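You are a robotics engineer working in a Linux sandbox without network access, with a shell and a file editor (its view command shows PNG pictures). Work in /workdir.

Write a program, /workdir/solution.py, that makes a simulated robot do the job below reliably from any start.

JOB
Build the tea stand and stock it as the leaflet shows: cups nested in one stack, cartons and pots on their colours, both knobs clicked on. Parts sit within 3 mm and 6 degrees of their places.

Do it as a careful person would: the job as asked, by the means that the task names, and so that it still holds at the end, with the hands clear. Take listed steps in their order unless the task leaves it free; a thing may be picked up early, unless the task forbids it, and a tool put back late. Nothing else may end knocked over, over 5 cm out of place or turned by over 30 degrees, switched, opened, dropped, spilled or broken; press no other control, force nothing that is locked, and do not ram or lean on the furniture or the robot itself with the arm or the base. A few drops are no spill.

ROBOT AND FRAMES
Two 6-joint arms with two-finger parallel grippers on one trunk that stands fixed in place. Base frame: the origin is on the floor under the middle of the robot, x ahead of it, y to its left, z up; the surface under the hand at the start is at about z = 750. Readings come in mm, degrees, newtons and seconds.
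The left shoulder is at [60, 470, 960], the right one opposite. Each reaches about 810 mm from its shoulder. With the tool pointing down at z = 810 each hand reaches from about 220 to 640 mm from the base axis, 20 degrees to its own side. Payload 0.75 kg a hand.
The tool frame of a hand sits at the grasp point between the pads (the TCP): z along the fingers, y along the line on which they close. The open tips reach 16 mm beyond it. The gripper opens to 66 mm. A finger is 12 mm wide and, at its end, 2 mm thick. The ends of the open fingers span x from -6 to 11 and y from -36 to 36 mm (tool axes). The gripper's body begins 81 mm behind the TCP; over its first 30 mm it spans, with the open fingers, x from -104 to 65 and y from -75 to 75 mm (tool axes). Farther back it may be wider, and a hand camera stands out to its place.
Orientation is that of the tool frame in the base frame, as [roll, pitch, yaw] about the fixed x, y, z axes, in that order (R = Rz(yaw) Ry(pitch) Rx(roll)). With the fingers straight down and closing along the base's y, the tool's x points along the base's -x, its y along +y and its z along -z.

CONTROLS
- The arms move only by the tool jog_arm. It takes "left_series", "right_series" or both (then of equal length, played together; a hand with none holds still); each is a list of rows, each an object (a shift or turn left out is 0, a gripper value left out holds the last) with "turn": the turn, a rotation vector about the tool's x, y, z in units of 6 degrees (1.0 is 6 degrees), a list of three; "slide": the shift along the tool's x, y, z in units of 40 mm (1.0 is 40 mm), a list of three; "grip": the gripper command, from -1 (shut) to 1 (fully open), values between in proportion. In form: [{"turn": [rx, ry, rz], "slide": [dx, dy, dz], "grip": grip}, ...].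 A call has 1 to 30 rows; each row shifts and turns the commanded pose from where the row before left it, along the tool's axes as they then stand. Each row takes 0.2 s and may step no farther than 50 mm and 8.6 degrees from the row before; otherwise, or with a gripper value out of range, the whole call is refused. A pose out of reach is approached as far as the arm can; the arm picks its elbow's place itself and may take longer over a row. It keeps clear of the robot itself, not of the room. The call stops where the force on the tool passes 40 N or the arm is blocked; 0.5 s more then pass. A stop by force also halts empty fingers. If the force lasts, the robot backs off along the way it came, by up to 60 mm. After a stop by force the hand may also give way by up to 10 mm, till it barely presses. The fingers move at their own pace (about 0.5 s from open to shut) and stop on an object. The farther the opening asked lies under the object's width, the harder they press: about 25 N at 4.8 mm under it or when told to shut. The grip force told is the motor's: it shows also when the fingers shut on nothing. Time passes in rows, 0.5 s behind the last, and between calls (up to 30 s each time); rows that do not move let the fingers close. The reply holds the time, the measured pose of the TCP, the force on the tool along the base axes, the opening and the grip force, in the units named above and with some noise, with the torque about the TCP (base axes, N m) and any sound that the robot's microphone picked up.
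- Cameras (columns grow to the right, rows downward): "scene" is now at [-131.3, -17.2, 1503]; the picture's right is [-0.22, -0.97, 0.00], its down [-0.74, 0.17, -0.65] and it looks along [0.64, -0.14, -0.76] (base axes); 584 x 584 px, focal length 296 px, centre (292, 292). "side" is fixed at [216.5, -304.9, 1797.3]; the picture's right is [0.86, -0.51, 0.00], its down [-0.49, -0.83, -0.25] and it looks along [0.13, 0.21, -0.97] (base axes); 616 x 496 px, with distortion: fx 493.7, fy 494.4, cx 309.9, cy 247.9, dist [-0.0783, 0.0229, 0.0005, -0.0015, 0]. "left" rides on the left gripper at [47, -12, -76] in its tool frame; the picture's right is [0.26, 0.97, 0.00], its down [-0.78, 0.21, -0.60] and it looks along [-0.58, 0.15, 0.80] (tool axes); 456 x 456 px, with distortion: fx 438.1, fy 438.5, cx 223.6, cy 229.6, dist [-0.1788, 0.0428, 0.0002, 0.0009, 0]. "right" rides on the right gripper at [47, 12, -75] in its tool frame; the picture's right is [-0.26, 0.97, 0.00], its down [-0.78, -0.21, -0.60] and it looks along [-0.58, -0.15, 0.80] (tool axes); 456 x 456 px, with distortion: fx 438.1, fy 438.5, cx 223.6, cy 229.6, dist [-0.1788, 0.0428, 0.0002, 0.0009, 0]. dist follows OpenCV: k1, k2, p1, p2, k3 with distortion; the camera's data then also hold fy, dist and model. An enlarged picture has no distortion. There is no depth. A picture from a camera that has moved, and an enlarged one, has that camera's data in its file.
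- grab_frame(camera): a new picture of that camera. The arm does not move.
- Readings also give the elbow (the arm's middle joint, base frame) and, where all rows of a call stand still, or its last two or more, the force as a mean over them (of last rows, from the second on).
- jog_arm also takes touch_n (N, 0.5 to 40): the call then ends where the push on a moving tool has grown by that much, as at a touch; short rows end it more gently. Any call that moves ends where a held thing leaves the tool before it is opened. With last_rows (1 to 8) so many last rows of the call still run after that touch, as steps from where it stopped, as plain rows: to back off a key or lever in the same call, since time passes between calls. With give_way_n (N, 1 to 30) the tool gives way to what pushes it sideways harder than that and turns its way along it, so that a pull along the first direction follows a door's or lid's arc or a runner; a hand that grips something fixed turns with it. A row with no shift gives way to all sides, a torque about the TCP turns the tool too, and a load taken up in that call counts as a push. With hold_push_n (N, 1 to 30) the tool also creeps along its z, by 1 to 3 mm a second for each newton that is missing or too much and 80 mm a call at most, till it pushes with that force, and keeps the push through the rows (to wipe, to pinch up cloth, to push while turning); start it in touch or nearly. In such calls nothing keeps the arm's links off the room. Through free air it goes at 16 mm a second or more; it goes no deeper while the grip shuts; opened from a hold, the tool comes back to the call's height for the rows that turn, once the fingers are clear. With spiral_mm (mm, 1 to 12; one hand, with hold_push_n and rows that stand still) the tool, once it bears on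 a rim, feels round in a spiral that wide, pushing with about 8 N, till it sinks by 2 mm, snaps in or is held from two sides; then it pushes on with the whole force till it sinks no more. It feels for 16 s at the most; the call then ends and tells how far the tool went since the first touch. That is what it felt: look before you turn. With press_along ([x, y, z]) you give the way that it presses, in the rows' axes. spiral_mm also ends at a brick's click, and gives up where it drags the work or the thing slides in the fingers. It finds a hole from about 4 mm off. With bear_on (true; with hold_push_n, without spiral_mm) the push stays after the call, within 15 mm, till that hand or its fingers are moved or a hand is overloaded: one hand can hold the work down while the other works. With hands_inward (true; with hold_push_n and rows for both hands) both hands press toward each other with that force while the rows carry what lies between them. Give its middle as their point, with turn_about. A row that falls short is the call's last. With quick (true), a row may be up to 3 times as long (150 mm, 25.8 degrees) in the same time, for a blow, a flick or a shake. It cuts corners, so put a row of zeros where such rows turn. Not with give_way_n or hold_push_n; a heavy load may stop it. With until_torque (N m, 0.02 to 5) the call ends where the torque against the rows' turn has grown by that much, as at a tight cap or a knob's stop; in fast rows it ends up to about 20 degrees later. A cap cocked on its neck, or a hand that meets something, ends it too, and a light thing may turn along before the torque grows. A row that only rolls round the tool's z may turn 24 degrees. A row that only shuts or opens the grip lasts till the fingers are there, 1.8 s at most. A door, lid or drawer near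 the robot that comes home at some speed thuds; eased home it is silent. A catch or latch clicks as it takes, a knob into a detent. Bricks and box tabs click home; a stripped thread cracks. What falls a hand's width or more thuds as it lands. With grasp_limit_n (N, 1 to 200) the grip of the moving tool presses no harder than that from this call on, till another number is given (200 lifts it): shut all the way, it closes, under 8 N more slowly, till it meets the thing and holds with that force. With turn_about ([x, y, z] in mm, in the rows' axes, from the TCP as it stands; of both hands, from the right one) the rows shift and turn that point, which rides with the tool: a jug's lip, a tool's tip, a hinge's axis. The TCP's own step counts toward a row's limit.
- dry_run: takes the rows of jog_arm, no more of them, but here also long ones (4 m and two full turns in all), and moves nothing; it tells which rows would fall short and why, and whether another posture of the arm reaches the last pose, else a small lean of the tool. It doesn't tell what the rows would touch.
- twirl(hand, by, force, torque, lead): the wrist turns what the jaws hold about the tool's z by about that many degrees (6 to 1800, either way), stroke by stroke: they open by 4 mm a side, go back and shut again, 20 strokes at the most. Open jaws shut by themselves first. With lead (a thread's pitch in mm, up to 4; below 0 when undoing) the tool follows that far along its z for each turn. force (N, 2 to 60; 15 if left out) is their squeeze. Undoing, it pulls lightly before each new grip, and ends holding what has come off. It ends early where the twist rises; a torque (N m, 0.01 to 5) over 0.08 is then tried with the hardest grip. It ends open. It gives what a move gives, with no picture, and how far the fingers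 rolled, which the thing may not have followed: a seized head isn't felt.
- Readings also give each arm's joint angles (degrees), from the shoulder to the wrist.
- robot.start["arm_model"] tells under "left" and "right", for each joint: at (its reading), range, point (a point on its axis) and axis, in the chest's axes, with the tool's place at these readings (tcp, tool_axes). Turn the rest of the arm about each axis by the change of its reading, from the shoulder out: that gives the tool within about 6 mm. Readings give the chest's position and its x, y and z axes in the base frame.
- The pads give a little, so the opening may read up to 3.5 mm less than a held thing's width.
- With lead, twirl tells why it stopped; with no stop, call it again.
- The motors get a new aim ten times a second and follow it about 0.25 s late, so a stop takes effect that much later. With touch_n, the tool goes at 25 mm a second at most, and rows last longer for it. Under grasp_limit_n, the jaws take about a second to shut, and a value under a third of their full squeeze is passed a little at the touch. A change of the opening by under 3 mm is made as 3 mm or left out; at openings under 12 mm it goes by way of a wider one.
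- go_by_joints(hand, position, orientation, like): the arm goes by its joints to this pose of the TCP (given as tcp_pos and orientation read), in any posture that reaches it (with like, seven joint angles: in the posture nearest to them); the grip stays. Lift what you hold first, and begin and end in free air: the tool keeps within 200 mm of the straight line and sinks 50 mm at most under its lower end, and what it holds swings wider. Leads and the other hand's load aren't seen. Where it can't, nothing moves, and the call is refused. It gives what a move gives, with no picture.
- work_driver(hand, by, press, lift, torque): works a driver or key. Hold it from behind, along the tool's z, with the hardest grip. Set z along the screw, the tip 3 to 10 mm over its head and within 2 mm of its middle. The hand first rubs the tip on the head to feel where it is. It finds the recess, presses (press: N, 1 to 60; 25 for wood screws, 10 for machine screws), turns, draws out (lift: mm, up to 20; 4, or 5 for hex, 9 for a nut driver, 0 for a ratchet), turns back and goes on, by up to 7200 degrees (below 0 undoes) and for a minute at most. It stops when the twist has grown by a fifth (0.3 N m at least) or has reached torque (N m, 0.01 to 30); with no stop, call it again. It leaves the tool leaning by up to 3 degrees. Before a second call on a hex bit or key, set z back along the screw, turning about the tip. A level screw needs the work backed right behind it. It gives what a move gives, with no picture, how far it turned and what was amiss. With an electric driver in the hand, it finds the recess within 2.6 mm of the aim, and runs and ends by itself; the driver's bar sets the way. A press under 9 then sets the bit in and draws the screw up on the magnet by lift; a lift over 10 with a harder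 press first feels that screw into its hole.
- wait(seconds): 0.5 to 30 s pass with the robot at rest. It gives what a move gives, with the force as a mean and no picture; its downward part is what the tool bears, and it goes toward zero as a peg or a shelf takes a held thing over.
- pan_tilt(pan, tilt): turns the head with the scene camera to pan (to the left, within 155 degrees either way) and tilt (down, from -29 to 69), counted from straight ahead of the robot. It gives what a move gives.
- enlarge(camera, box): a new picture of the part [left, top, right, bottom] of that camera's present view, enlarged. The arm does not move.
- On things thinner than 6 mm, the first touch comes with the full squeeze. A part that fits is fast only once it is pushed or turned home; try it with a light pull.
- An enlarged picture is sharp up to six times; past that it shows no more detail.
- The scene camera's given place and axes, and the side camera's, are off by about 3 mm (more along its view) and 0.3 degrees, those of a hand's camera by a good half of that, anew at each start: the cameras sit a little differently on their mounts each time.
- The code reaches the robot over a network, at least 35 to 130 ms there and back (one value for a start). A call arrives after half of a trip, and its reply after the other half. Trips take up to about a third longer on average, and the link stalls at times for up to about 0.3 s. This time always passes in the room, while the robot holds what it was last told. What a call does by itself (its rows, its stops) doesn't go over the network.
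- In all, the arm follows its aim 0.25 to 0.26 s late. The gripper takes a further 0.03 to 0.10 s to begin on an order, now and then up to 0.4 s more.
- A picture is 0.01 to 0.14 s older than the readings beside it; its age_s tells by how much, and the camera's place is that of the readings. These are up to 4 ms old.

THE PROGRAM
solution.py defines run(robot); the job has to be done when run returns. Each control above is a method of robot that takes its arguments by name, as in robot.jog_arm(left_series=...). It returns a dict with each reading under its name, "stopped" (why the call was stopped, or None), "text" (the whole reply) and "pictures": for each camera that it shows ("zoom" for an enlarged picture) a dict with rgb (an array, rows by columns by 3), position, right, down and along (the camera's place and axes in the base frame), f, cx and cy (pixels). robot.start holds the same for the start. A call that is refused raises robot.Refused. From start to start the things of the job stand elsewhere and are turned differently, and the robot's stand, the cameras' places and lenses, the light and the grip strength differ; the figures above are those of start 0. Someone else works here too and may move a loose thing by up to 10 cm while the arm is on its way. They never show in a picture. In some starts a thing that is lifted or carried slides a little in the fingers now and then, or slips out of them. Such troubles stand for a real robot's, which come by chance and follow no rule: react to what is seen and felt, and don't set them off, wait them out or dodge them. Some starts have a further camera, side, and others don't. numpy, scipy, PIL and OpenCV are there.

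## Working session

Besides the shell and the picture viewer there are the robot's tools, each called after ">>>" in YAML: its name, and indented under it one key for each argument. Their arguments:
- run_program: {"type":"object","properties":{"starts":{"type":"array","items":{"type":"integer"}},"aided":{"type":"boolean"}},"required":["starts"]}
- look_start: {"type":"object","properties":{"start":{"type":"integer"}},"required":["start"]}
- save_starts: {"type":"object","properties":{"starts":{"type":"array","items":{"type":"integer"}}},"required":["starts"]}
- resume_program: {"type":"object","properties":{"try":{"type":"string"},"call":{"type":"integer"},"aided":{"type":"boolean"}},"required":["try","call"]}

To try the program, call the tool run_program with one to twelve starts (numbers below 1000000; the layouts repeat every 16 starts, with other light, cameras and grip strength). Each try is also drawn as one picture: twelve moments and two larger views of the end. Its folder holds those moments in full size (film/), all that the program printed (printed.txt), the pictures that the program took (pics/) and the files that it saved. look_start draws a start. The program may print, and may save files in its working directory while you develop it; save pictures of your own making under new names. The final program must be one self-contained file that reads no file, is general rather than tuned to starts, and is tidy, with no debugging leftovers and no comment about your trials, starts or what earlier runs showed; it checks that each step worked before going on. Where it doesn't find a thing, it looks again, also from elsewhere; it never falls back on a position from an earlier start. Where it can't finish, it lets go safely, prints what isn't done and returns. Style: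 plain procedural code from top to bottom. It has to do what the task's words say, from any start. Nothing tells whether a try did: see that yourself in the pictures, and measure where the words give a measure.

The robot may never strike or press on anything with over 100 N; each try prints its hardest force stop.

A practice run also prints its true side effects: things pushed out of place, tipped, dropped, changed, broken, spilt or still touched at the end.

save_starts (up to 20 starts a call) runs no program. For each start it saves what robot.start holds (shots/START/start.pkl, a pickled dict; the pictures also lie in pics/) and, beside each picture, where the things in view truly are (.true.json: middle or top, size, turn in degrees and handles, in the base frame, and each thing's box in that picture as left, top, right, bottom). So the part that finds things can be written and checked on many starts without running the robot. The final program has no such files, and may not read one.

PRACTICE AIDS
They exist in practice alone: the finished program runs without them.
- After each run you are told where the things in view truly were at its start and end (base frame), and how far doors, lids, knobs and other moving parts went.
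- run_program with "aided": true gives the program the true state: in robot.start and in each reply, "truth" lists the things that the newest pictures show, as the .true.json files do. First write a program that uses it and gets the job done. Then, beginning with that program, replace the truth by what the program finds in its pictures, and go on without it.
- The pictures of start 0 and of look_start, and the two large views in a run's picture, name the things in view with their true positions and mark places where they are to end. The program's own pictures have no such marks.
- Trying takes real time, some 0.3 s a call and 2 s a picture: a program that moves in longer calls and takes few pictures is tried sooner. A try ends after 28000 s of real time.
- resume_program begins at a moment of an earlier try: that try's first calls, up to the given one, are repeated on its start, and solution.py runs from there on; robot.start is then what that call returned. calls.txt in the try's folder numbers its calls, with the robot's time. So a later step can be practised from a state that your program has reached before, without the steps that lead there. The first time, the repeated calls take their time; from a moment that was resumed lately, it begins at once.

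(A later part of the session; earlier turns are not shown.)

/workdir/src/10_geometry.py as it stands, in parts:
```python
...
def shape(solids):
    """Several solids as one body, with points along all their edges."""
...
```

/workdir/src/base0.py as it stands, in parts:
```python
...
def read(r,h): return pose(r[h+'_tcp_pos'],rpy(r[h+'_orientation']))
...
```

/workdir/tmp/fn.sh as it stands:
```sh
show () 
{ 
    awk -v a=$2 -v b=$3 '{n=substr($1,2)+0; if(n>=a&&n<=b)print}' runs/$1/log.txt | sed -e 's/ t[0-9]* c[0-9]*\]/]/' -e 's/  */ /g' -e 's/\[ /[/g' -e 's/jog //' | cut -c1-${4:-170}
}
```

>>> run_program:
  starts: [17,18,19,20,23,24,25,26,28,31]

```text
start 17: the program ran to its end; ended at 847 s after 688 calls; force stops 0; side effects: caddy divider1 is still touched; picture: runs/036_start17/film.png
truly, at the start (base frame, mm): stand base middle [566.0, -49.0, 768.0], turned -89.0 degrees; long wall middle [473.0, -50.0, 783.0], turned -89.0 degrees; long wall middle [420.0, -51.0, 783.0], turned -89.0 degrees; short divider middle [620.0, -253.0, 788.0], turned -89.0 degrees; short divider middle [620.0, -293.0, 788.0], turned -89.0 degrees; tall end panel middle [620.0, -333.0, 833.0], turned -89.0 degrees; tall end panel middle [621.0, -373.0, 833.0], turned -89.0 degrees; top rail middle [669.0, -48.0, 776.0], turned -89.0 degrees; small tea cup middle [432.0, 265.0, 786.0], turned -89.0 degrees; small tea cup middle [534.0, 293.0, 786.0], turned -93.0 degrees; small tea cup middle [653.0, 290.0, 786.0], turned 34.0 degrees; small tea cup middle [428.0, 172.0, 786.0], turned -89.0 degrees; small tea cup middle [523.0, 173.0, 786.0], turned -89.0 degrees; tea carton middle [513.0, -317.0, 794.0], turned -26.0 degrees; tea carton middle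 [499.0, -375.0, 794.0], turned -89.0 degrees; tea carton middle [498.0, -255.0, 794.0], turned -89.0 degrees
truly, at the end (base frame, mm): stand base middle [555.0, -62.0, 768.0], turned -84.0 degrees; long wall middle [514.0, -66.0, 801.0], turned -84.0 degrees; long wall middle [603.0, -62.0, 784.0], turned -81.0 degrees; short divider middle [550.0, -18.0, 838.0], turned -84.0 degrees; short divider middle [620.0, -293.0, 788.0], turned -89.0 degrees; tall end panel middle [621.0, -333.0, 833.0], turned -89.0 degrees; tall end panel middle [621.0, -373.0, 833.0], turned -89.0 degrees; top rail middle [568.0, -90.0, 793.0], turned -83.0 degrees; small tea cup middle [432.0, 265.0, 786.0], turned -89.0 degrees; small tea cup middle [534.0, 293.0, 786.0], turned -93.0 degrees; small tea cup middle [653.0, 290.0, 786.0], turned 34.0 degrees; small tea cup middle [428.0, 172.0, 786.0], turned -89.0 degrees; small tea cup middle [523.0, 173.0, 786.0], turned -89.0 degrees; tea carton middle [513.0, -317.0, 794.0], turned -26.0 degrees; tea carton middle [499.0, -375.0, 794.0], turned -89.0 degrees; tea carton middle [498.0, -255.0, 794.0], turned -89.0 degrees
ERR call cap

start 18: the program ran to its end; ended at 1713 s after 1617 calls; force stops 0; side effects: none; picture: runs/036_start18/film.png
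truly, at the start (base frame, mm): stand base middle [481.0, -142.0, 768.0], turned -90.0 degrees; long wall middle [388.0, -142.0, 783.0], turned -90.0 degrees; long wall middle [335.0, -142.0, 783.0], turned -90.0 degrees; short divider middle [533.0, -347.0, 788.0], turned -90.0 degrees; short divider middle [533.0, -387.0, 788.0], turned -90.0 degrees; tall end panel middle [534.0, -427.0, 833.0], turned -90.0 degrees; tall end panel middle [534.0, -467.0, 833.0], turned -90.0 degrees; top rail middle [584.0, -141.0, 776.0], turned -90.0 degrees; small tea cup middle [319.0, 178.0, 786.0], turned 171.0 degrees; small tea cup middle [450.0, 200.0, 786.0], turned 152.0 degrees; small tea cup middle [542.0, 196.0, 786.0], turned 6.0 degrees; small tea cup middle [345.0, 80.0, 786.0], turned -90.0 degrees; small tea cup middle [440.0, 80.0, 786.0], turned -90.0 degrees; tea carton middle [336.0, -462.0, 794.0], turned 58.0 degrees; tea carton middle [350.0, -526.0, 789.0], turned -91.0 degrees; tea carton middle [411.0, -347.0, 794.0], turned -90.0 degrees
truly, at the end (base frame, mm): stand base middle [480.0, -143.0, 768.0], turned -90.0 degrees; long wall middle [437.0, -143.0, 801.0], turned -90.0 degrees; long wall middle [521.0, -143.0, 801.0], turned -90.0 degrees; short divider middle [479.0, -98.0, 814.0], turned -90.0 degrees; short divider middle [479.0, -188.0, 814.0], turned -90.0 degrees; tall end panel middle [479.0, -8.0, 860.0], turned -90.0 degrees; tall end panel middle [479.0, -278.0, 860.0], turned -90.0 degrees; top rail middle [479.0, -142.0, 921.0], turned -90.0 degrees; small tea cup middle [480.0, -52.0, 858.0], turned 91.0 degrees; small tea cup middle [480.0, -52.0, 844.0], turned 107.0 degrees; small tea cup middle [480.0, -52.0, 804.0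], turned -19.0 degrees; small tea cup middle [480.0, -52.0, 817.0], turned -109.0 degrees; small tea cup middle [480.0, -52.0, 830.0], turned -127.0 degrees; tea carton middle [479.0, -116.0, 812.0], turned 90.0 degrees; tea carton middle [480.0, -143.0, 812.0], turned 90.0 degrees; tea carton middle [480.0, -170.0, 812.0], turned -90.0 degrees

start 19: the program ran to its end; ended at 2317 s after 1955 calls; force stops 2, the hardest at 40 N; side effects: caddy knob2 is still touched; picture: runs/036_start19/film.png
truly, at the start (base frame, mm): stand base middle [471.0, 13.0, 768.0], turned -89.0 degrees; long wall middle [378.0, 13.0, 783.0], turned -89.0 degrees; long wall middle [325.0, 12.0, 783.0], turned -89.0 degrees; short divider middle [524.0, -191.0, 788.0], turned -89.0 degrees; short divider middle [524.0, -231.0, 788.0], turned -89.0 degrees; tall end panel middle [524.0, -271.0, 833.0], turned -89.0 degrees; tall end panel middle [525.0, -311.0, 833.0], turned -89.0 degrees; top rail middle [574.0, 14.0, 776.0], turned -89.0 degrees; small tea cup middle [337.0, 327.0, 786.0], turned -89.0 degrees; small tea cup middle [437.0, 328.0, 786.0], turned -89.0 degrees; small tea cup middle [539.0, 340.0, 786.0], turned 78.0 degrees; small tea cup middle [333.0, 234.0, 786.0], turned -89.0 degrees; small tea cup middle [428.0, 235.0, 786.0], turned -89.0 degrees; tea carton middle [420.0, -241.0, 794.0], turned 98.0 degrees; tea carton middle [417.0, -323.0, 794.0], turned 116.0 degrees; tea carton middle [402.0, -192.0, 794.0], turned -89.0 degrees
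truly, at the end (base frame, mm): stand base middle [461.0, 18.0, 768.0], turned -88.0 degrees; long wall middle [419.0, 17.0, 801.0], turned -88.0 degrees; long wall middle [503.0, 20.0, 801.0], turned -88.0 degrees; short divider middle [460.0, 63.0, 814.0], turned -88.0 degrees; short divider middle [462.0, -26.0, 814.0], turned -88.0 degrees; tall end panel middle [457.0, 153.0, 859.0], turned 92.0 degrees; tall end panel middle [465.0, -117.0, 859.0], turned -88.0 degrees; top rail middle [461.0, 19.0, 921.0], turned -88.0 degrees; small tea cup middle [458.0, 109.0, 833.0], turned -90.0 degrees; small tea cup middle [458.0, 109.0, 846.0], turned -108.0 degrees; small tea cup middle [458.0, 109.0, 804.0], turned 144.0 degrees; small tea cup middle [458.0, 109.0, 819.0], turned -72.0 degrees; small tea cup middle [458.0, 109.0, 859.0], turned -90.0 degrees; tea carton middle [461.0, 46.0, 812.0], turned -88.0 degrees; tea carton middle [462.0, 19.0, 812.0], turned -88.0 degrees; tea carton middle [462.0, -8.0, 812.0], turned -88.0 degrees
ERR call cap

start 20: the program ran to its end; ended at 733 s after 658 calls; force stops 0; side effects: caddy divider1 is still touched; picture: runs/036_start20/film.png
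truly, at the start (base frame, mm): stand base middle [534.0, 10.0, 768.0], turned -90.0 degrees; long wall middle [441.0, 10.0, 783.0], turned -90.0 degrees; long wall middle [388.0, 10.0, 783.0], turned -90.0 degrees; short divider middle [585.0, -195.0, 788.0], turned -90.0 degrees; short divider middle [585.0, -235.0, 788.0], turned -90.0 degrees; tall end panel middle [585.0, -275.0, 833.0], turned -90.0 degrees; tall end panel middle [585.0, -315.0, 833.0], turned -90.0 degrees; top rail middle [637.0, 10.0, 776.0], turned -90.0 degrees; small tea cup middle [403.0, 325.0, 786.0], turned -90.0 degrees; small tea cup middle [503.0, 325.0, 786.0], turned -90.0 degrees; small tea cup middle [632.0, 348.0, 786.0], turned -171.0 degrees; small tea cup middle [412.0, 218.0, 786.0], turned 105.0 degrees; small tea cup middle [493.0, 232.0, 786.0], turned -90.0 degrees; tea carton middle [463.0, -255.0, 794.0], turned -90.0 degrees; tea carton middle [479.0, -322.0, 794.0], turned 141.0 degrees; tea carton middle [482.0, -192.0, 794.0], turned 135.0 degrees
truly, at the end (base frame, mm): stand base middle [527.0, 14.0, 768.0], turned -89.0 degrees; long wall middle [511.0, 14.0, 784.0], turned -89.0 degrees; long wall middle [601.0, 15.0, 781.0], turned -90.0 degrees; short divider middle [526.0, 59.0, 864.0], turned 91.0 degrees; short divider middle [585.0, -235.0, 788.0], turned -90.0 degrees; tall end panel middle [585.0, -275.0, 833.0], turned -90.0 degrees; tall end panel middle [585.0, -315.0, 833.0], turned -90.0 degrees; top rail middle [658.0, 509.0, 755.0], turned -30.0 degrees; small tea cup middle [403.0, 325.0, 786.0], turned -90.0 degrees; small tea cup middle [503.0, 325.0, 786.0], turned -90.0 degrees; small tea cup middle [632.0, 348.0, 786.0], turned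 -171.0 degrees; small tea cup middle [412.0, 218.0, 786.0], turned 105.0 degrees; small tea cup middle [493.0, 232.0, 786.0], turned -90.0 degrees; tea carton middle [463.0, -255.0, 794.0], turned -90.0 degrees; tea carton middle [479.0, -322.0, 794.0], turned 141.0 degrees; tea carton middle [482.0, -192.0, 794.0], turned 135.0 degrees
ERR call cap

start 23: the program ran to its end; ended at 1996 s after 1880 calls; force stops 1, the hardest at 40 N; side effects: caddy rail is still touched; caddy knob2 is still touched; picture: runs/036_start23/film.png
truly, at the start (base frame, mm): stand base middle [484.0, -40.0, 768.0], turned -90.0 degrees; long wall middle [391.0, -40.0, 783.0], turned -90.0 degrees; long wall middle [338.0, -40.0, 783.0], turned -90.0 degrees; short divider middle [535.0, -245.0, 788.0], turned -90.0 degrees; short divider middle [535.0, -285.0, 788.0], turned -90.0 degrees; tall end panel middle [535.0, -325.0, 833.0], turned -90.0 degrees; tall end panel middle [535.0, -365.0, 833.0], turned -90.0 degrees; top rail middle [587.0, -40.0, 776.0], turned -90.0 degrees; small tea cup middle [376.0, 288.0, 786.0], turned 56.0 degrees; small tea cup middle [475.0, 276.0, 786.0], turned 80.0 degrees; small tea cup middle [571.0, 280.0, 786.0], turned 129.0 degrees; small tea cup middle [323.0, 154.0, 786.0], turned 1.0 degrees; small tea cup middle [443.0, 182.0, 786.0], turned -90.0 degrees; tea carton middle [413.0, -305.0, 794.0], turned -90.0 degrees; tea carton middle [413.0, -365.0, 794.0], turned -90.0 degrees; tea carton middle [413.0, -245.0, 794.0], turned -90.0 degrees
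truly, at the end (base frame, mm): stand base middle [484.0, -40.0, 768.0], turned -90.0 degrees; long wall middle [442.0, -40.0, 801.0], turned -90.0 degrees; long wall middle [526.0, -39.0, 801.0], turned -90.0 degrees; short divider middle [484.0, 5.0, 814.0], turned -90.0 degrees; short divider middle [484.0, -85.0, 814.0], turned -90.0 degrees; tall end panel middle [484.0, 95.0, 860.0], turned 90.0 degrees; tall end panel middle [484.0, -175.0, 860.0], turned -90.0 degrees; top rail middle [484.0, -41.0, 921.0], turned -90.0 degrees; small tea cup middle [484.0, 51.0, 857.0], turned -6.0 degrees; small tea cup middle [484.0, 51.0, 817.0], turned 48.0 degrees; small tea cup middle [484.0, 51.0, 804.0], turned 102.0 degrees; small tea cup middle [484.0, 51.0, 843.0], turned -6.0 degrees; small tea cup middle [484.0, 51.0, 830.0], turned -114.0 degrees; tea carton middle [484.0, -13.0, 812.0], turned -90.0 degrees; tea carton middle [485.0, -39.0, 812.0], turned 90.0 degrees; tea carton middle [485.0, -66.0, 812.0], turned 90.0 degrees
ERR call cap

start 24: the program ran to its end; ended at 898 s after 819 calls; force stops 0; side effects: none; picture: runs/036_start24/film.png
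truly, at the start (base frame, mm): stand base middle [463.0, 42.0, 768.0], turned -90.0 degrees; long wall middle [370.0, 42.0, 783.0], turned -90.0 degrees; long wall middle [317.0, 42.0, 783.0], turned -90.0 degrees; short divider middle [513.0, -164.0, 788.0], turned -90.0 degrees; short divider middle [513.0, -204.0, 788.0], turned -90.0 degrees; tall end panel middle [513.0, -244.0, 833.0], turned -90.0 degrees; tall end panel middle [513.0, -284.0, 833.0], turned -90.0 degrees; top rail middle [566.0, 41.0, 776.0], turned -90.0 degrees; small tea cup middle [356.0, 384.0, 786.0], turned -61.0 degrees; small tea cup middle [453.0, 343.0, 786.0], turned 81.0 degrees; small tea cup middle [552.0, 335.0, 786.0], turned -87.0 degrees; small tea cup middle [328.0, 264.0, 786.0], turned -90.0 degrees; small tea cup middle [423.0, 264.0, 786.0], turned -90.0 degrees; tea carton middle [391.0, -223.0, 794.0], turned -90.0 degrees; tea carton middle [388.0, -305.0, 794.0], turned -108.0 degrees; tea carton middle [363.0, -153.0, 794.0], turned -167.0 degrees
truly, at the end (base frame, mm): stand base middle [460.0, 40.0, 768.0], turned -91.0 degrees; long wall middle [418.0, 40.0, 801.0], turned -91.0 degrees; long wall middle [502.0, 38.0, 801.0], turned -91.0 degrees; short divider middle [461.0, 84.0, 814.0], turned 89.0 degrees; short divider middle [511.0, -198.0, 804.0], turned -91.0 degrees; tall end panel middle [513.0, -244.0, 833.0], turned -90.0 degrees; tall end panel middle [513.0, -284.0, 833.0], turned -90.0 degrees; top rail middle [425.0, 491.0, 755.0], turned -180.0 degrees; small tea cup middle [356.0, 384.0, 786.0], turned -61.0 degrees; small tea cup middle [453.0, 343.0, 786.0], turned 81.0 degrees; small tea cup middle [552.0, 335.0, 786.0], turned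 -87.0 degrees; small tea cup middle [328.0, 264.0, 786.0], turned -90.0 degrees; small tea cup middle [423.0, 264.0, 786.0], turned -90.0 degrees; tea carton middle [391.0, -223.0, 794.0], turned -90.0 degrees; tea carton middle [388.0, -305.0, 794.0], turned -108.0 degrees; tea carton middle [363.0, -153.0, 794.0], turned -167.0 degrees
ERR call cap

start 25: the program ran to its end; ended at 1588 s after 1384 calls; force stops 0; side effects: none; picture: runs/036_start25/film.png
truly, at the start (base frame, mm): stand base middle [484.0, 38.0, 768.0], turned -90.0 degrees; long wall middle [391.0, 37.0, 783.0], turned -90.0 degrees; long wall middle [338.0, 37.0, 783.0], turned -90.0 degrees; short divider middle [535.0, -167.0, 788.0], turned -90.0 degrees; short divider middle [535.0, -207.0, 788.0], turned -90.0 degrees; tall end panel middle [535.0, -247.0, 833.0], turned -90.0 degrees; tall end panel middle [535.0, -287.0, 833.0], turned -90.0 degrees; top rail middle [587.0, 38.0, 776.0], turned -90.0 degrees; small tea cup middle [328.0, 368.0, 786.0], turned 17.0 degrees; small tea cup middle [453.0, 353.0, 786.0], turned -90.0 degrees; small tea cup middle [553.0, 353.0, 786.0], turned -90.0 degrees; small tea cup middle [348.0, 259.0, 786.0], turned -90.0 degrees; small tea cup middle [443.0, 260.0, 786.0], turned -90.0 degrees; tea carton middle [413.0, -228.0, 794.0], turned -90.0 degrees; tea carton middle [413.0, -288.0, 794.0], turned -90.0 degrees; tea carton middle [434.0, -172.0, 794.0], turned -72.0 degrees
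truly, at the end (base frame, mm): stand base middle [488.0, 40.0, 768.0], turned -92.0 degrees; long wall middle [446.0, 42.0, 801.0], turned -92.0 degrees; long wall middle [530.0, 39.0, 801.0], turned -92.0 degrees; short divider middle [490.0, 86.0, 814.0], turned -92.0 degrees; short divider middle [487.0, -4.0, 814.0], turned -92.0 degrees; tall end panel middle [535.0, -247.0, 833.0], turned -90.0 degrees; tall end panel middle [535.0, -287.0, 833.0], turned -90.0 degrees; top rail middle [443.0, 486.0, 755.0], turned 180.0 degrees; small tea cup middle [486.0, 127.0, 825.0], turned 72.0 degrees; small tea cup middle [453.0, 353.0, 786.0], turned -90.0 degrees; small tea cup middle [494.0, 131.0, 811.0], turned -59.0 degrees; small tea cup middle [481.0, 124.0, 836.0], turned -9.0 degrees; small tea cup middle [443.0, 260.0, 786.0], turned -90.0 degrees; tea carton middle [489.0, 68.0, 812.0], turned -91.0 degrees; tea carton middle [487.0, 40.0, 812.0], turned -92.0 degrees; tea carton middle [487.0, 13.0, 812.0], turned -92.0 degrees
11 cup False

start 26: the program ran to its end; ended at 1570 s after 1510 calls; force stops 0; side effects: none; picture: runs/036_start26/film.png
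truly, at the start (base frame, mm): stand base middle [534.0, -90.0, 768.0], turned -90.0 degrees; long wall middle [441.0, -90.0, 783.0], turned -90.0 degrees; long wall middle [388.0, -90.0, 783.0], turned -90.0 degrees; short divider middle [585.0, -295.0, 788.0], turned -90.0 degrees; short divider middle [585.0, -335.0, 788.0], turned -90.0 degrees; tall end panel middle [585.0, -375.0, 833.0], turned -90.0 degrees; tall end panel middle [585.0, -415.0, 833.0], turned -90.0 degrees; top rail middle [637.0, -90.0, 776.0], turned -90.0 degrees; small tea cup middle [371.0, 228.0, 786.0], turned -56.0 degrees; small tea cup middle [503.0, 225.0, 786.0], turned -90.0 degrees; small tea cup middle [602.0, 193.0, 786.0], turned -73.0 degrees; small tea cup middle [398.0, 132.0, 786.0], turned -90.0 degrees; small tea cup middle [493.0, 132.0, 786.0], turned -90.0 degrees; tea carton middle [450.0, -380.0, 794.0], turned 90.0 degrees; tea carton middle [387.0, -416.0, 794.0], turned 8.0 degrees; tea carton middle [463.0, -295.0, 794.0], turned -90.0 degrees
truly, at the end (base frame, mm): stand base middle [524.0, -94.0, 768.0], turned -95.0 degrees; long wall middle [566.0, -97.0, 801.0], turned -95.0 degrees; long wall middle [482.0, -90.0, 801.0], turned -95.0 degrees; short divider middle [527.0, -49.0, 814.0], turned -95.0 degrees; short divider middle [520.0, -138.0, 814.0], turned -95.0 degrees; tall end panel middle [585.0, -375.0, 833.0], turned -90.0 degrees; tall end panel middle [585.0, -415.0, 833.0], turned -90.0 degrees; top rail middle [490.0, -582.0, 755.0], turned 31.0 degrees; small tea cup middle [92.0, 444.0, 28.0], turned -70.0 degrees; small tea cup middle [532.0, -5.0, 816.0], turned -79.0 degrees; small tea cup middle [532.0, -5.0, 804.0], turned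 -97.0 degrees; small tea cup middle [104.0, 449.0, 26.0], turned -66.0 degrees; small tea cup middle [256.0, 188.0, 26.0], turned -112.0 degrees; tea carton middle [526.0, -67.0, 812.0], turned 86.0 degrees; tea carton middle [525.0, -93.0, 812.0], turned -95.0 degrees; tea carton middle [523.0, -121.0, 812.0], turned 85.0 degrees
13 cup False

start 28: the program ran to its end; ended at 1932 s after 1866 calls; force stops 0; side effects: none; picture: runs/036_start28/film.png
truly, at the start (base frame, mm): stand base middle [533.0, -56.0, 768.0], turned 91.0 degrees; long wall middle [441.0, -40.0, 783.0], turned -90.0 degrees; long wall middle [388.0, -40.0, 783.0], turned -90.0 degrees; short divider middle [585.0, -245.0, 788.0], turned -90.0 degrees; short divider middle [585.0, -285.0, 788.0], turned -90.0 degrees; tall end panel middle [585.0, -325.0, 833.0], turned -90.0 degrees; tall end panel middle [585.0, -365.0, 833.0], turned -90.0 degrees; top rail middle [637.0, -40.0, 776.0], turned -90.0 degrees; small tea cup middle [383.0, 273.0, 786.0], turned 52.0 degrees; small tea cup middle [519.0, 282.0, 786.0], turned -166.0 degrees; small tea cup middle [618.0, 263.0, 786.0], turned -81.0 degrees; small tea cup middle [389.0, 174.0, 786.0], turned 5.0 degrees; small tea cup middle [481.0, 162.0, 786.0], turned 16.0 degrees; tea carton middle [326.0, -68.0, 789.0], turned -5.0 degrees; tea carton middle [469.0, -301.0, 794.0], turned -118.0 degrees; tea carton middle [463.0, -245.0, 794.0], turned -90.0 degrees
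truly, at the end (base frame, mm): stand base middle [532.0, -56.0, 768.0], turned 91.0 degrees; long wall middle [490.0, -57.0, 801.0], turned -89.0 degrees; long wall middle [574.0, -55.0, 801.0], turned -89.0 degrees; short divider middle [531.0, -11.0, 814.0], turned -89.0 degrees; short divider middle [533.0, -101.0, 814.0], turned -89.0 degrees; tall end panel middle [530.0, 79.0, 859.0], turned 91.0 degrees; tall end panel middle [535.0, -191.0, 859.0], turned -89.0 degrees; top rail middle [532.0, -56.0, 921.0], turned -89.0 degrees; small tea cup middle [533.0, -147.0, 830.0], turned 19.0 degrees; small tea cup middle [533.0, -147.0, 843.0], turned 145.0 degrees; small tea cup middle [533.0, -147.0, 857.0], turned -143.0 degrees; small tea cup middle [533.0, -147.0, 804.0], turned 1.0 degrees; small tea cup middle [533.0, -147.0, 817.0], turned -17.0 degrees; tea carton middle [532.0, -83.0, 812.0], turned 91.0 degrees; tea carton middle [532.0, -55.0, 812.0], turned 91.0 degrees; tea carton middle [533.0, -29.0, 812.0], turned 91.0 degrees

start 31: the program ran to its end; ended at 2128 s after 2030 calls; force stops 0; side effects: caddy rail is still touched; caddy knob1 is still touched; picture: runs/036_start31/film.png
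truly, at the start (base frame, mm): stand base middle [518.0, 15.0, 768.0], turned -92.0 degrees; long wall middle [425.0, 17.0, 783.0], turned -92.0 degrees; long wall middle [372.0, 19.0, 783.0], turned -92.0 degrees; short divider middle [564.0, -191.0, 788.0], turned -92.0 degrees; short divider middle [562.0, -231.0, 788.0], turned -92.0 degrees; tall end panel middle [561.0, -271.0, 833.0], turned -92.0 degrees; tall end panel middle [560.0, -311.0, 833.0], turned -92.0 degrees; top rail middle [621.0, 12.0, 776.0], turned -92.0 degrees; small tea cup middle [387.0, 349.0, 786.0], turned 97.0 degrees; small tea cup middle [496.0, 331.0, 786.0], turned -92.0 degrees; small tea cup middle [579.0, 331.0, 786.0], turned -81.0 degrees; small tea cup middle [401.0, 253.0, 786.0], turned 14.0 degrees; small tea cup middle [483.0, 238.0, 786.0], turned -92.0 degrees; tea carton middle [458.0, -243.0, 794.0], turned -91.0 degrees; tea carton middle [438.0, -308.0, 794.0], turned -92.0 degrees; tea carton middle [442.0, -188.0, 794.0], turned -92.0 degrees
truly, at the end (base frame, mm): stand base middle [518.0, 14.0, 768.0], turned -92.0 degrees; long wall middle [559.0, 13.0, 801.0], turned -92.0 degrees; long wall middle [475.0, 15.0, 801.0], turned -92.0 degrees; short divider middle [519.0, 59.0, 814.0], turned -92.0 degrees; short divider middle [516.0, -31.0, 814.0], turned -92.0 degrees; tall end panel middle [521.0, 147.0, 860.0], turned 88.0 degrees; tall end panel middle [513.0, -123.0, 860.0], turned -92.0 degrees; top rail middle [516.0, 10.0, 921.0], turned -92.0 degrees; small tea cup middle [520.0, 105.0, 857.0], turned 52.0 degrees; small tea cup middle [520.0, 105.0, 817.0], turned -92.0 degrees; small tea cup middle [520.0, 105.0, 804.0], turned -110.0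 degrees; small tea cup middle [520.0, 105.0, 843.0], turned 34.0 degrees; small tea cup middle [520.0, 105.0, 830.0], turned -110.0 degrees; tea carton middle [519.0, 42.0, 812.0], turned 88.0 degrees; tea carton middle [519.0, 15.0, 812.0], turned -92.0 degrees; tea carton middle [517.0, -12.0, 812.0], turned 88.0 degrees
ERR call cap
```

```bash
cd /workdir; pkill -f 'seq 1 400'; grep Mem tmp/mon.txt | awk '{print $3}' | sort -n | tail -1; cat tmp/sum.sh; for d in runs/036_start*; do echo == $d; grep -E "PARK|FILL|ERR|SOUND|MOVED|TRAVEL|SLIDE|SEAT False|PICK.*False" $d/log.txt | sed -E 's/ t[0-9]+ c[0-9]+\]/]/; s/look [0-9]+ .*SLIDE/SLIDE/; s/ +/ /g' | cut -c1-60 | tr '\n' ';' | sed -E 's/FILL ([0-9]+) [a-z]+ True/\1/g; s/\[\];/;/g' | cut -c1-1800; echo; done
```

```text
2334
#!/bin/bash
# usage: sum.sh runprefix pattern
for d in /workdir/runs/$1*; do echo "== $(basename $d)"; grep -E "${2:-PLAN|PARK|SITS|ENTER|ERR|SEARCH|SOUND|TRAVEL|SLIDE|RUB|SEEK|PRESS}" $d/log.txt | sed -e 's/ t[0-9]* c[0-9]*\]/]/' -e 's/  */ /g' -e 's/\[ /[/g' | cut -c1-${3:-130} | awk '/ENTER|RUB/{n++; if(n>6){k++; next}} !/ENTER|RUB/{if(k)print "  ..."k" more"; n=0;k=0} {print}'; done
== runs/036_start17
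[61] SLIDE [-0.3 3.7 3.1 5.6 1.5 -1.2] 0.24[48, 21, 35] at P;[61] PICK rail False 24.5;[65] TRAVEL FAILED [28.89 83.32 2.13 1.08 -0.98 0.37];[65] SEAT False;[69] PARK False;[152] 0;[236] 1;[454] SLIDE [ 2.5 -0.5 1.1 -0.4 -3.4 -0.4] 0.78[0, 74, 9] at;[489] SLIDE [ 4.6 -0.5 3. -0.2 -6.8 -0.4] 0.84[0, 71, 0] at ;[534] SLIDE [ 2.6 -0. 1.3 0.1 -4.2 -0.1] 0.79[0, 64, 0] at [;[630] SLIDE [ 3.1 0.1 1.4 0.2 -3.9 -0.2] 0.67[0, 60, 0] at [;[688] ERR call cap;

== runs/036_start18
[60] SLIDE [-0.3 -0. 2.5 -0.3 -0.3 0.3] 0.93[177, 101, 136] ;[81] PARK True;[147] 0;[211] 1;[292] 2;[369] 3;[440] 4;[510] 5;[729] SLIDE [ 0.8 1.3 2.9 0.4 -0.3 -0.2] 0.51[4, 54, 26] at ;[759] 6;[830] 7;[903] 8;[935] SLIDE [ 3.4 0. 1.1 -0.4 -3.1 -0.3] 0.96[29, 82, 91] at;[968] 9;[1001] SLIDE [ 4.4 -0.9 2. -1. -5.1 -0.3] 0.96[18, 98, 144] ;[1029] 10;[1062] SLIDE [ 3.3 1. -1.3 1.4 -2.2 0.7] 0.87[13, 59, 97] at;[1093] 11;[1119] SLIDE [ 2.9 0.2 0. -0.1 -2.6 -0.1] 0.86[14, 88, 81] a;[1148] 12;[1203] 13;[1278] 14;[1360] 15;[1423] 16;[1534] SOUND ['heard: snap'] ;[1542] 17;[1603] SOUND ['heard: snap'] ;[1611] 18;

== runs/036_start19
[84] PARK True;[144] 0;[207] 1;[359] 2;[445] 3;[521] 4;[593] 5;[671] 6;[744] 7;[822] 8;[850] SLIDE [ 1.1 1.7 -1.5 1.3 -0.4 -0.3] 0.71[36, 82, 56] a;[886] 9;[941] 10;[950] PICK cup 3 False 66.0;[1029] 11;[1082] 12;[1107] SLIDE [ 5.1 0.2 0.6 0.1 -4. 0.1] 0.94[39, 81, 128] at;[1135] 13;[1290] 14;[1374] SLIDE [-3.6 0.2 -0.3 0.2 1.6 -0.1] 0.90[40, 85, 65] a;[1380] 15;[1440] 16;[1495] SOUND ['heard: snap'] ;[1503] 17;[1529] PICK knob 2 False 0.0;[1585] SEAT False;[1722] SEAT False;[1741] PICK knob 2 False 37.7;[1834] SEAT False;[1932] SLIDE [-1.4 -0.4 -2.4 -0.4 -0.3 0.1] 0.62[13, 0, 0] a;[1955] ERR call cap;

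== runs/036_start20
[59] SLIDE [-0.5 2.6 1.4 20.9 0.5 -0.6] 0.95[171, 136, 163] ;[80] PARK True;[141] 0;[206] 1;[577] SEAT False;[658] ERR call cap;

== runs/036_start23
[62] SLIDE [-0.1 0. 2.3 3.6 1.3 0.5] 0.64[206, 20, 32] at ;[84] PARK True;[149] 0;[214] 1;[290] 2;[375] 3;[445] 4;[522] 5;[595] 6;[665] 7;[743] 8;[772] SLIDE [ 3.3 0.9 1.2 0.6 -2.1 0.2] 0.87[41, 78, 101] at;[871] 9;[901] SLIDE [ 5. 0.7 1.2 0.4 -3.3 0.1] 0.87[40, 76, 131] at ;[929] 10;[939] PICK cup 1 False 66.0;[986] SLIDE [ 3.6 0.8 0.4 0.9 -3. 0.4] 0.89[44, 63, 125] at ;[1013] 11;[1066] 12;[1092] SLIDE [ 2.8 -0.4 -1.2 -0.8 -1.5 -0.2] 0.84[37, 70, 12;[1120] 13;[1282] 14;[1376] 15;[1428] 16;[1670] SEAT False;[1880] ERR call cap;

== runs/036_start24
[60] SLIDE [-0. 0.4 1.5 3. 0.8 -0.1] 0.95[191, 131, 80] at ;[83] PARK True;[146] 0;[209] 1;[367] 2;[405] SLIDE [ 2.9 -0.2 0.5 -0.1 -0.5 0.1] 0.76[4, 89, 9] at ;[608] SEAT False;[809] SEAT False;[819] ERR call cap;

== runs/036_start25
[63] SLIDE [-1.1 1.3 0.7 10.9 0.6 -0.1] 0.98[165, 171, 77] a;[85] PARK True;[151] 0;[209] 1;[388] 2;[474] 3;[544] 4;[623] 5;[693] 6;[768] 7;[846] 8;[877] SLIDE [ 5.9 1.2 -0.1 1.3 -5. 0.4] 0.91[43, 95, 125] at;[919] 9;[947] SLIDE [ 2.3 1.4 -0.8 1.2 -2. 0.1] 0.85[57, 82, 87] at ;[994] 10;[1021] SLIDE [ 4.2 0.9 0.1 0.6 -3.6 -0.1] 0.86[56, 74, 95] a;[1323] SLIDE [ 1.4 -0.6 0.4 -0. -4.9 -0. ] 0.66[24, 41, 57] ;[1376] PICK cup 1 False 38.8;[1379] FILL 11 cup False;

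== runs/036_start26
[57] SLIDE [ -0.1 -3.5 3.1 -20.8 0.1 -0.4] 0.78[205, 131, 2];[79] PARK True;[143] 0;[209] 1;[291] 2;[374] 3;[447] 4;[520] 5;[594] 6;[664] 7;[980] SEAT False;[1075] 8;[1104] SLIDE [ 4.3 0.2 0.2 0.2 -3.1 0.2] 0.90[35, 70, 94] at;[1142] 9;[1170] SLIDE [ 2.8 1.1 1. 1.1 -1.4 0.4] 0.80[50, 71, 61] at ;[1197] 10;[1222] SLIDE [ 3. -0.4 1.3 -0.3 -2.2 -0.1] 0.77[13, 75, 66] ;[1248] 11;[1282] SLIDE [ 4.8 0.1 1.4 0.1 -3.3 0.4] 0.93[14, 92, 105] a;[1309] 12;[1342] SLIDE [ 3.6 -0.2 -0.6 -0.2 -3.7 -0.1] 0.91[11, 85, 93;[1384] PICK cup 4 False 53.9;[1400] SOUND ['heard: thud, thud'] ;[1461] SOUND ['heard: thud, thud'] ;[1509] FILL 13 cup False;

== runs/036_start28
[60] SLIDE [ 0.1 2.5 4. 20.3 0.5 -0.9] 0.83[182, 141, 91] at;[80] PARK True;[146] 0;[222] 1;[299] 2;[379] 3;[449] 4;[522] 5;[598] 6;[659] 7;[791] 8;[871] SLIDE [ 5.2 0.4 2.4 0.4 -5.1 0.2] 0.91[29, 69, 151] at;[911] 9;[942] SLIDE [ 4.8 -0.3 0.4 -0.3 -4.4 -0. ] 0.88[46, 55, 103];[993] SLIDE [ 3.3 0.7 -0.8 0.5 -2.7 0.2] 0.84[38, 80, 121] a;[1021] 10;[1069] SLIDE [ 1. -0.3 2.6 -0.2 -1.1 -0.1] 0.91[36, 64, 136];[1105] SLIDE [ 3.9 -0.2 0.1 -0.1 -2.7 -0. ] 0.95[33, 84, 143;[1131] 11;[1159] SLIDE [ 4.4 1.1 0.5 1. -2.8 0.2] 0.91[42, 78, 94] at ;[1240] 12;[1268] SLIDE [ 2.5 0.5 0.1 0.2 -2. -0.1] 0.95[38, 89, 127] a;[1321] SLIDE [ 3.4 0.5 1.2 0.5 -2.8 0.3] 0.97[37, 88, 161] a;[1347] 13;[1501] SLIDE [-3.9 -0.2 -0.3 -0.2 2. 0.3] 0.81[23, 77, 37] a;[1507] 14;[1584] SLIDE [-4.1 0.2 -0.6 0.2 2.1 0. ] 0.89[46, 62, 69] at;[1590] 15;[1647] 16;[1763] SOUND ['heard: snap'] ;[1770] 17;[1800] PICK knob 2 False 37.8;[1852] SOUND ['heard: snap'] ;[1860] 18;

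== runs/036_start31
[59] SLIDE [-0.1 2.4 3.5 17.5 1.3 -0.3] 0.74[144, 134, 62] a;[80] PARK True;[140] 0;[205] 1;[267] SLIDE [-1.9 0.3 2.6 0.2 2.7 0. ] 0.89[129, 25, 31] at ;[381] 2;[468] 3;[613] 4;[688] 5;[762] 6;[832] 7;[901] 8;[914] PICK cup 4 False 65.9;[962] SLIDE [ 5.9 0.6 2. 0.5 -3.8 0.1] 0.89[42, 78, 120] at ;[1003] 9;[1032] SLIDE [ 4.2 1.5 1.5 1.4 -2.5 0.4] 0.90[49, 54, 150] a;[1059] 10;[1086] SLIDE [ 5.1 0.5 1.3 0.5 -3.6 0.2] 0.91[51, 67, 128] a;[1112] 11;[1167] 12;[1222] 13;[1372] 14;[1463] 15;[1489] PICK rail False 0.0;[1578] 16;[1942] SEAT False;[2030] ERR call cap;
```

```bash
cd /workdir; . tmp/fn.sh; show 036_start17 28 70 230 | cut -c1-230; python -c "
import cv2,numpy as np,glob,re
L=open('runs/036_start17/log.txt').read()
ks=[int(k) for c,k in re.findall(r'\[(\d+) t\d+ c\d+\] look (\d+)',L) if 45<int(c)<70]
print(ks)
a=[cv2.imread('runs/036_start17/v%03d.jpg'%k) for k in ks[-3:]]
cv2.imwrite('tmp/a.jpg',np.vstack(a))"
```

```text
[28] r 16 d [159.7 -214.2 59.1] mv [167.3 -214.9 62. ] off [1.6 0. -4.6] w 66.1 F [3 0 0] 
[29] look 9 r0.92 corr 0.5 
[31] r 13 d [-75.1 -89.9 -47.8] mv [-72.1 -86. -52.7] off [3.8 2.7 -5.7] w 66.1 F [12 -2 2] 
[32] look 10 r0.92 corr 0.3 
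[35] look 11 s0.95 s0.94 s0.86 
[35] SEARCH missing []
[36] CHECKPOINT 0a
[36] relay rail right cost 18.4 at [110. 0. 7.] w24 along [0.49 0.14 -0.86] RELAY [495. 120. -5.]
[38] r 2 d [2.2 0.8 26.5] mv [-0.8 1.5 27.3] off [-0.7 1.5 -5.7] w 37.1 F [-7 2 -4] 
[40] r 33 d [225.1 281.8 -173.4] mv [223.9 282. -164.4] off [0.1 1.6 2.1] w 37.1 F [-4 -3 3] 
[41] r 2 d [1.6 1.4 -60.1] mv [2.5 1.2 -57.1] off [0.8 2. 4.9] w 37.1 F [2 1 3] 
[44] look 12 s0.94 l0.97 r0.67 corr 0.8 
[45] r 1 d [-0.2 -0.6 -13.3] mv [0.1 -0.2 -12.9] off [1. 2.5 5.3] w 37.1 F [3 1 3] 
[46] r 1 d [-0.2 -0.5 -7.5] mv [-2.6 -2.3 -14. ] off [-1.5 0.7 -1.2] w 37.1 F [-17 -10 2] 
[47] r 1 d [1.2 0.9 -7.1] mv [1.4 1.1 -9.1] off [-1.4 0.9 -3.1] w 37.1 F [-18 -11 3] 
[48] r 1 d [0.6 -0. -0. ] mv [2.9 0.2 1.9] off [0.9 1.2 -1.2] w 37.1 F [3 1 3] 
[49] r 1 d [-1.9 -0.2 0.1] mv [-2. -0.4 -1.4] off [0.7 0.9 -2.7] w 37.1 F [2 2 1] 
[52] look 13 s0.95 l0.94 r0.36 corr 0.3 
[53] r 1 d [-1. -0.5 -12.5] mv [-0.5 0.1 -6.7] off [1.2 1.6 3.1] w 37.1 F [-1 -2 3] 
[54] r 1 d [0.9 0.2 -3.8] mv [-0.4 0. -7.4] off [-0.1 1.5 -0.5] w 37.1 F [-4 -2 3] 
[55] r 1 d [0.8 -0.1 -3.9] mv [0.8 -0.3 -2.6] off [-0.1 1.3 0.9] w 37.1 F [-9 -6 3] 
[57] r 1 d [1.4 0.1 47.1] mv [-5.1 -3.5 19.1] off [-5.7 -1.7 -26.8] w 24.5 F [0 0 -6] 
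[58] r 1 d [-0.4 -0.5 21. ] mv [0.1 0.4 21.2] off [-5.3 -1. -26.6] w 24.5 F [1 1 -6] 
[61] look 14 s0.89 l0.74 r0.51 corr 0.4 SLIDE [-0.3 3.7 3.1 5.6 1.5 -1.2] 0.24[48, 21, 35] at POOR [('rail', (0.24), 425)]
[61] PICK rail False 24.5
[62] r 6 d [-45.9 -24.8 176.4] mv [-39.1 -20.7 180. ] off [1.9 1.3 -22.5] w 24.5 F [1 0 -6] [23.52 -40.85 220.87 30.03 -0.21 -0.28]
[63] r 12 d [-33.9 -12.7 -218.4] mv [-34. -7.4 -189.4] off [0.2 6.2 7. ] w 9.1 F [6 4 7] [30.2 -80.94 31.76 1.27 1.01 -0.33]
[64] r 3 d [-0.2 -6.2 -10. ] mv [-0.2 -0.1 -0. ] off [0. 6.1 7. ] w 9.1 F [0 1 5] [30.3 -81.12 31.76 1.27 1.01 -0.34]
[65] r 3 d [-0. -6.1 -10. ] mv [-0.5 -0.5 -0.3] off [-0.5 5.6 6.7] w 9.1 F [1 3 10] [30.78 -82.69 31.45 1.09 1.02 0.18]
[65] TRAVEL FAILED [28.89 83.32 2.13 1.08 -0.98 0.37]
[65] SEAT False
[65] release [30.78 -82.69 31.45 1.09 1.02 0.18]
[67] r 1 d [-3.4 -1.6 31.9] mv [-3.9 -1.9 24.4] off [-3.7 -7.4 -23.3] w 33.9 F [-7 -3 1] 
[68] r 1 d [-1. -0.4 7.5] mv [-0.9 -0.3 1.6] off [-3.7 -7.3 -29.2] w 33.9 F [-2 0 0] 
[69] r 1 d [-0.8 -0.3 5.9] mv [-1.7 -1.2 3.8] off [-4.6 -8.1 -31.2] w 33.9 F [-2 -1 -3] 
[69] CARRY False
[69] PARK False
[70] CHECKPOINT 00
[13, 14]
```

View /workdir/tmp/a.jpg

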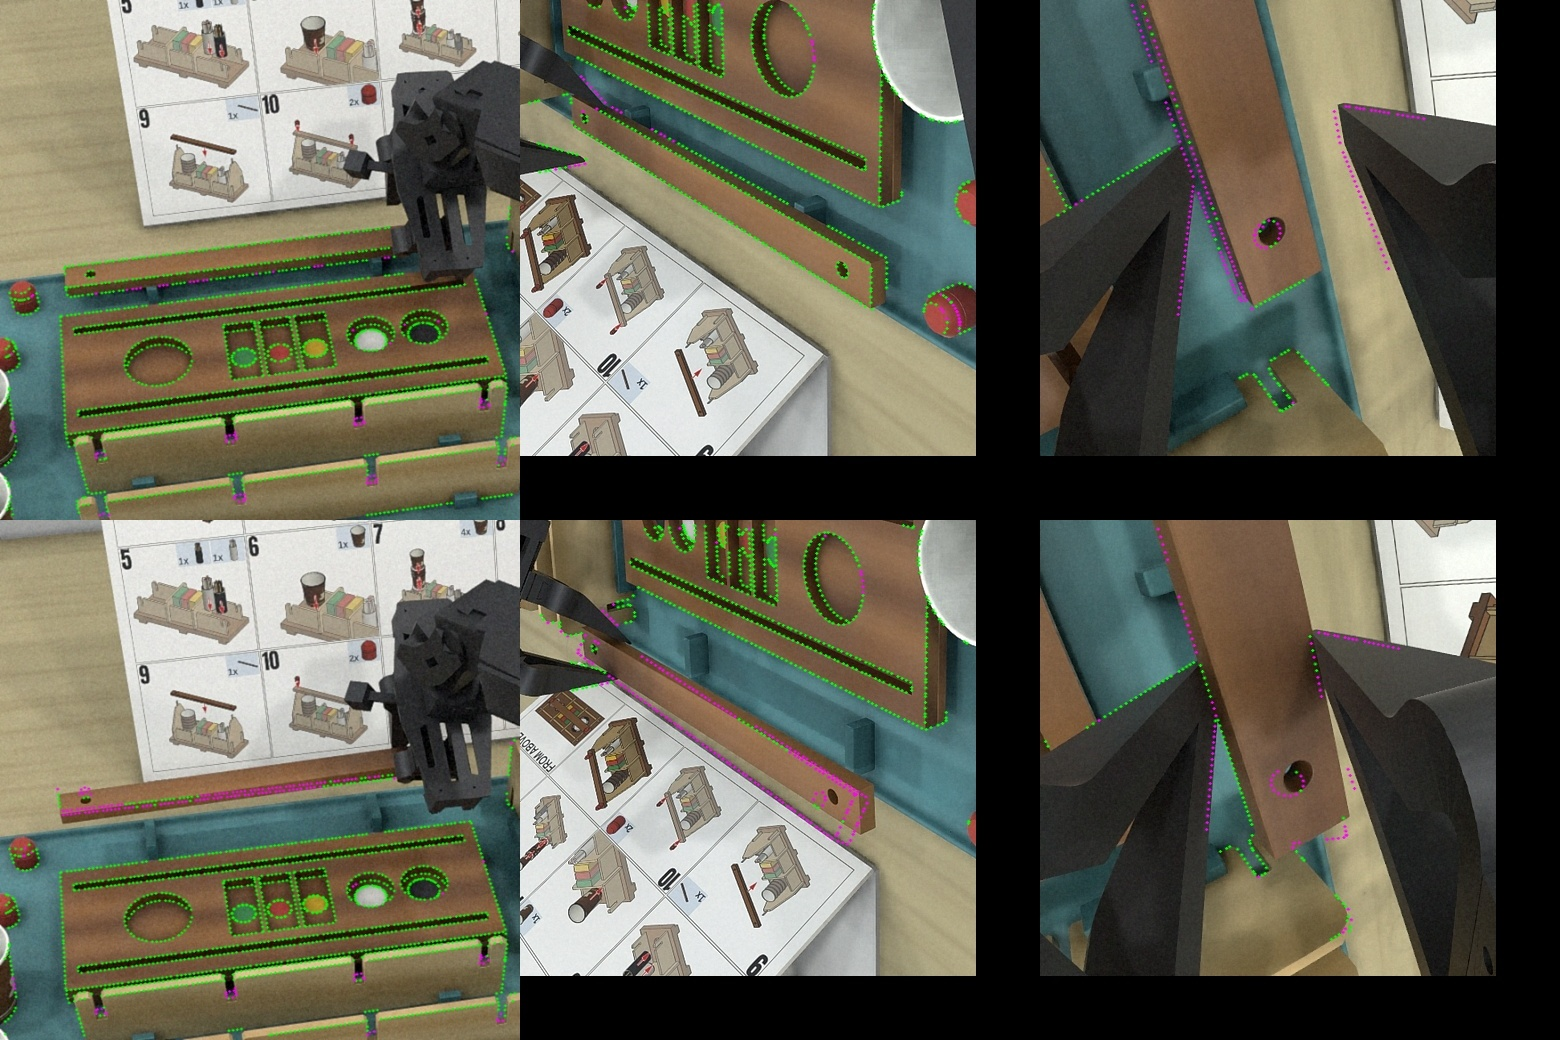

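```bash
cd /workdir; cat >> tmp/fn.sh <<'EOF'
looks() { # run from to -> tmp/a.jpg with the overlays of the looks in these calls (at most 4, evenly)
python - "$@" <<'PY'
import cv2,numpy as np,re,sys
run,a,b=sys.argv[1],int(sys.argv[2]),int(sys.argv[3]); n=int(sys.argv[4]) if len(sys.argv)>4 else 3
L=open('/workdir/runs/%s/log.txt'%run).read()
ks={int(c):int(k) for c,k in re.findall(r'\[(\d+) t\d+ c\d+\] look (\d+)',L) if a<=int(c)<=b}
cs=list(ks); cs=[cs[i] for i in sorted(set(np.linspace(0,len(cs)-1,n).round().astype(int)))]
print([(c,ks[c]) for c in cs])
a=[cv2.imread('/workdir/runs/%s/v%03d.jpg'%(run,ks[c])) for c in cs]; w=max(i.shape[1] for i in a)
cv2.imwrite('/workdir/tmp/a.jpg',np.vstack([cv2.copyMakeBorder(i,0,0,0,w-i.shape[1],0) for i in a]))
PY
}
brief() { show $1 $2 $3 ${4:-170} | grep -vE '^\[[0-9]+\] [lr] [0-9]+ d '; }
EOF
. tmp/fn.sh; brief 036_start20 80 300 | head -70; looks 036_start20 130 270 3
```

```text
[80] look 17 s0.98 r0.95 l0.76 corr 0.4 
[80] CARRY True
[80] PARK True
[81] CHECKPOINT 00
[81] PLAN wall near wall left cost 2.5 at [-95. 0. 42.] w6 along [0.01 -0.5 -0.87]
[88] look 18 s0.96 r0.93 l0.97 corr 0.7 
[99] look 19 s0.96 r0.93 l0.98 corr 0.2 
[110] look 20 s0.96 r0.93 l0.92 corr 0.2 slip [0.3 0.6 0.3 0.6 -0.2 0.1] 0.89[252, 55, 51] at 
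[110] PICK near wall True 5.5
[116] look 21 s0.85 r0.90 l0.85 corr 0.5 slip [0.4 0.5 -0.5 0. 0.3 0.2] 0.24[37, 36, 11] at [2.55 -2.9 40.65 0. 0.27 0.22] POOR [('near wall', (0.24), 346)]
[116] look 22 s0.97 r0.95 l0.92 corr 0.6 slip [-0.3 -0.4 -0.1 -0.1 0.1 -0.1] 0.86[126, 89, 42] at [-0.65 -4.82 33.93 -0.43 4.14 -0.64] 
[124] lower 10.5 True [0.09 -0.21 8.54 0.03 -0.51 0.04]
[126] lower 5.5 True [0.03 0.4 3.3 -0.04 -0.2 0.08]
[131] lower -1.0 False [0.51 1.19 0.59 0.2 -0.62 0.08]
[131] ENTER (0, 0) [0.51 1.19 0.59 0.2 -0.62 0.08]
[135] look 23 s0.95 r0.94 l0.88 corr 0.4 slip [-0.3 0.1 -0.9 0.1 0.6 -0.1] 0.83[87, 93, 49] at [0.12 0.65 0.06 0.19 0.02 -0.01] 
[135] SEAT True
[135] release [0.12 0.65 0.06 0.19 0.02 -0.01]
[141] look 24 s0.95 r0.93 l0.95 corr 0.1 
[141] CARRY True
[141] SITS near wall True [0.12 0.19 -0.33 0.22 -0.1 -0.06]
[141] FILL 0 wall True
[142] CHECKPOINT 01
[142] PLAN wall far wall left cost 0.4 at [0. 0. 42.] w6 along [0.01 -0.5 -0.87]
[149] look 25 s0.95 r0.95 l0.93 corr 0.5 
[157] look 26 s0.95 r0.94 l0.97 corr 0.6 
[170] look 27 s0.95 r0.94 l0.97 corr 0.4 slip [0.1 0.4 -0.2 0.5 -0.4 0.2] 0.92[233, 76, 57] at 
[170] PICK far wall True 5.5
[176] look 28 s0.95 r0.94 l0.89 corr 0.6 slip [-0.1 0. 0.1 0.1 0. -0.2] 0.88[169, 52, 47] at [1.04 -2.62 41.03 -0.16 0.11 -0.37] 
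[181] lower 17.0 True [-0.09 -0.74 16.47 -0.49 0.35 0.11]
[184] look 29 s0.95 r0.96 l0.87 corr 0.1 slip [-0. -0.2 -0. -0.2 -0. -0.1] 0.89[192, 87, 44] at [-0.13 -0.96 16.38 -0.71 0.28 -0.02] 
[192] lower 10.5 True [0.46 0.63 7.53 -0.27 -0.05 0.09]
[193] lower 5.5 True [-0.61 0.13 5.4 -0.61 0.07 0.08]
[197] lower -1.0 True [-0.61 0.8 -0.41 -0.26 -0.05 0.12]
[197] ENTER (0, 0) [-0.61 0.8 -0.41 -0.26 -0.05 0.12]
[200] look 30 s0.92 r0.95 l0.91 corr 0.5 slip [-0.1 0.2 0.1 0.1 0.1 -0. ] 0.86[111, 59, 57] at [-0.54 0.8 0.07 -0.2 -0. 0.06] 
[200] SEAT True
[200] release [-0.54 0.8 0.07 -0.2 -0. 0.06]
[206] look 31 s0.92 r0.95 l0.91 corr 0.1 
[206] CARRY True
[206] SITS far wall True [-0.32 0.34 0.16 0.31 0.03 0.03]
[206] FILL 1 wall True
[207] CHECKPOINT 02
[207] relay first divider right cost 3.6 at [-32. 0. 57.] w6 along [0.5 -0. -0.87] RELAY [-110. -145.7 0. ]
[207] PLAN divider first divider right cost 3.6 at [-32. 0. 57.] w6 along [0.5 -0. -0.87] RELAY [-110. -145.7 0. ]
[211] look 32 l0.97 corr 0.5 
[218] look 33 s0.92 l0.94 r0.92 corr 0.5 
[228] look 34 s0.92 l0.94 r0.88 corr 0.4 
[238] look 35 s0.90 l0.95 r0.87 corr 0.7 slip [1. 0.2 0.8 0.1 -0.3 0. ] 0.85[3, 83, 34] at 
[238] PICK first divider True 5.2
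[244] look 36 s0.95 l0.93 r0.87 corr 0.6 slip [-1.5 -0.4 -0.9 -0.4 1.4 -0. ] 0.91[100, 63, 35] at [0.76 -3.03 44.04 -0.57 1.54 0.1 ] 
[255] lower 13.5 True [-0.54 -0.32 8.61 -0.56 -0.48 -0.04]
[255] lower 8.5 True [-0.54 -0.32 8.61 -0.56 -0.48 -0.04]
[260] lower -1.0 False [1.83 -0.43 0.71 -0.64 -1.09 0.1 ]
[260] ENTER (0, 0) [1.83 -0.43 0.71 -0.64 -1.09 0.1 ]
[264] look 37 s0.95 l0.90 r0.86 corr 0.1 slip [-0.6 0.3 -0.3 0.1 0.5 0.1] 0.88[96, 50, 39] at [0.17 0.26 0.16 -0.34 -0.32 0.3 ] 
[264] SEAT True
[264] release [0.17 0.26 0.16 -0.34 -0.32 0.3 ]
[270] look 38 s0.92 l0.91 r0.93 corr 0.4 
[270] CARRY True
[270] PLAN divider first divider left cost 0.3 at [0. 0. 50.] w6 along [0.01 -0.5 -0.87]
[274] look 39 r0.96 corr 0.2 
[279] look 40 s0.92 r0.89 l0.94 corr 0.4 
[288] look 41 s0.92 r0.88 l0.91 corr 0.3 
[300] look 42 s0.92 r0.91 l0.81 corr 0.3 slip [0.6 0.7 -0.2 0.7 -0. 0. ] 0.84[90, 50, 39] at 
[300] PICK first divider True 5.2
[(135, 23), (206, 31), (270, 38)]
```

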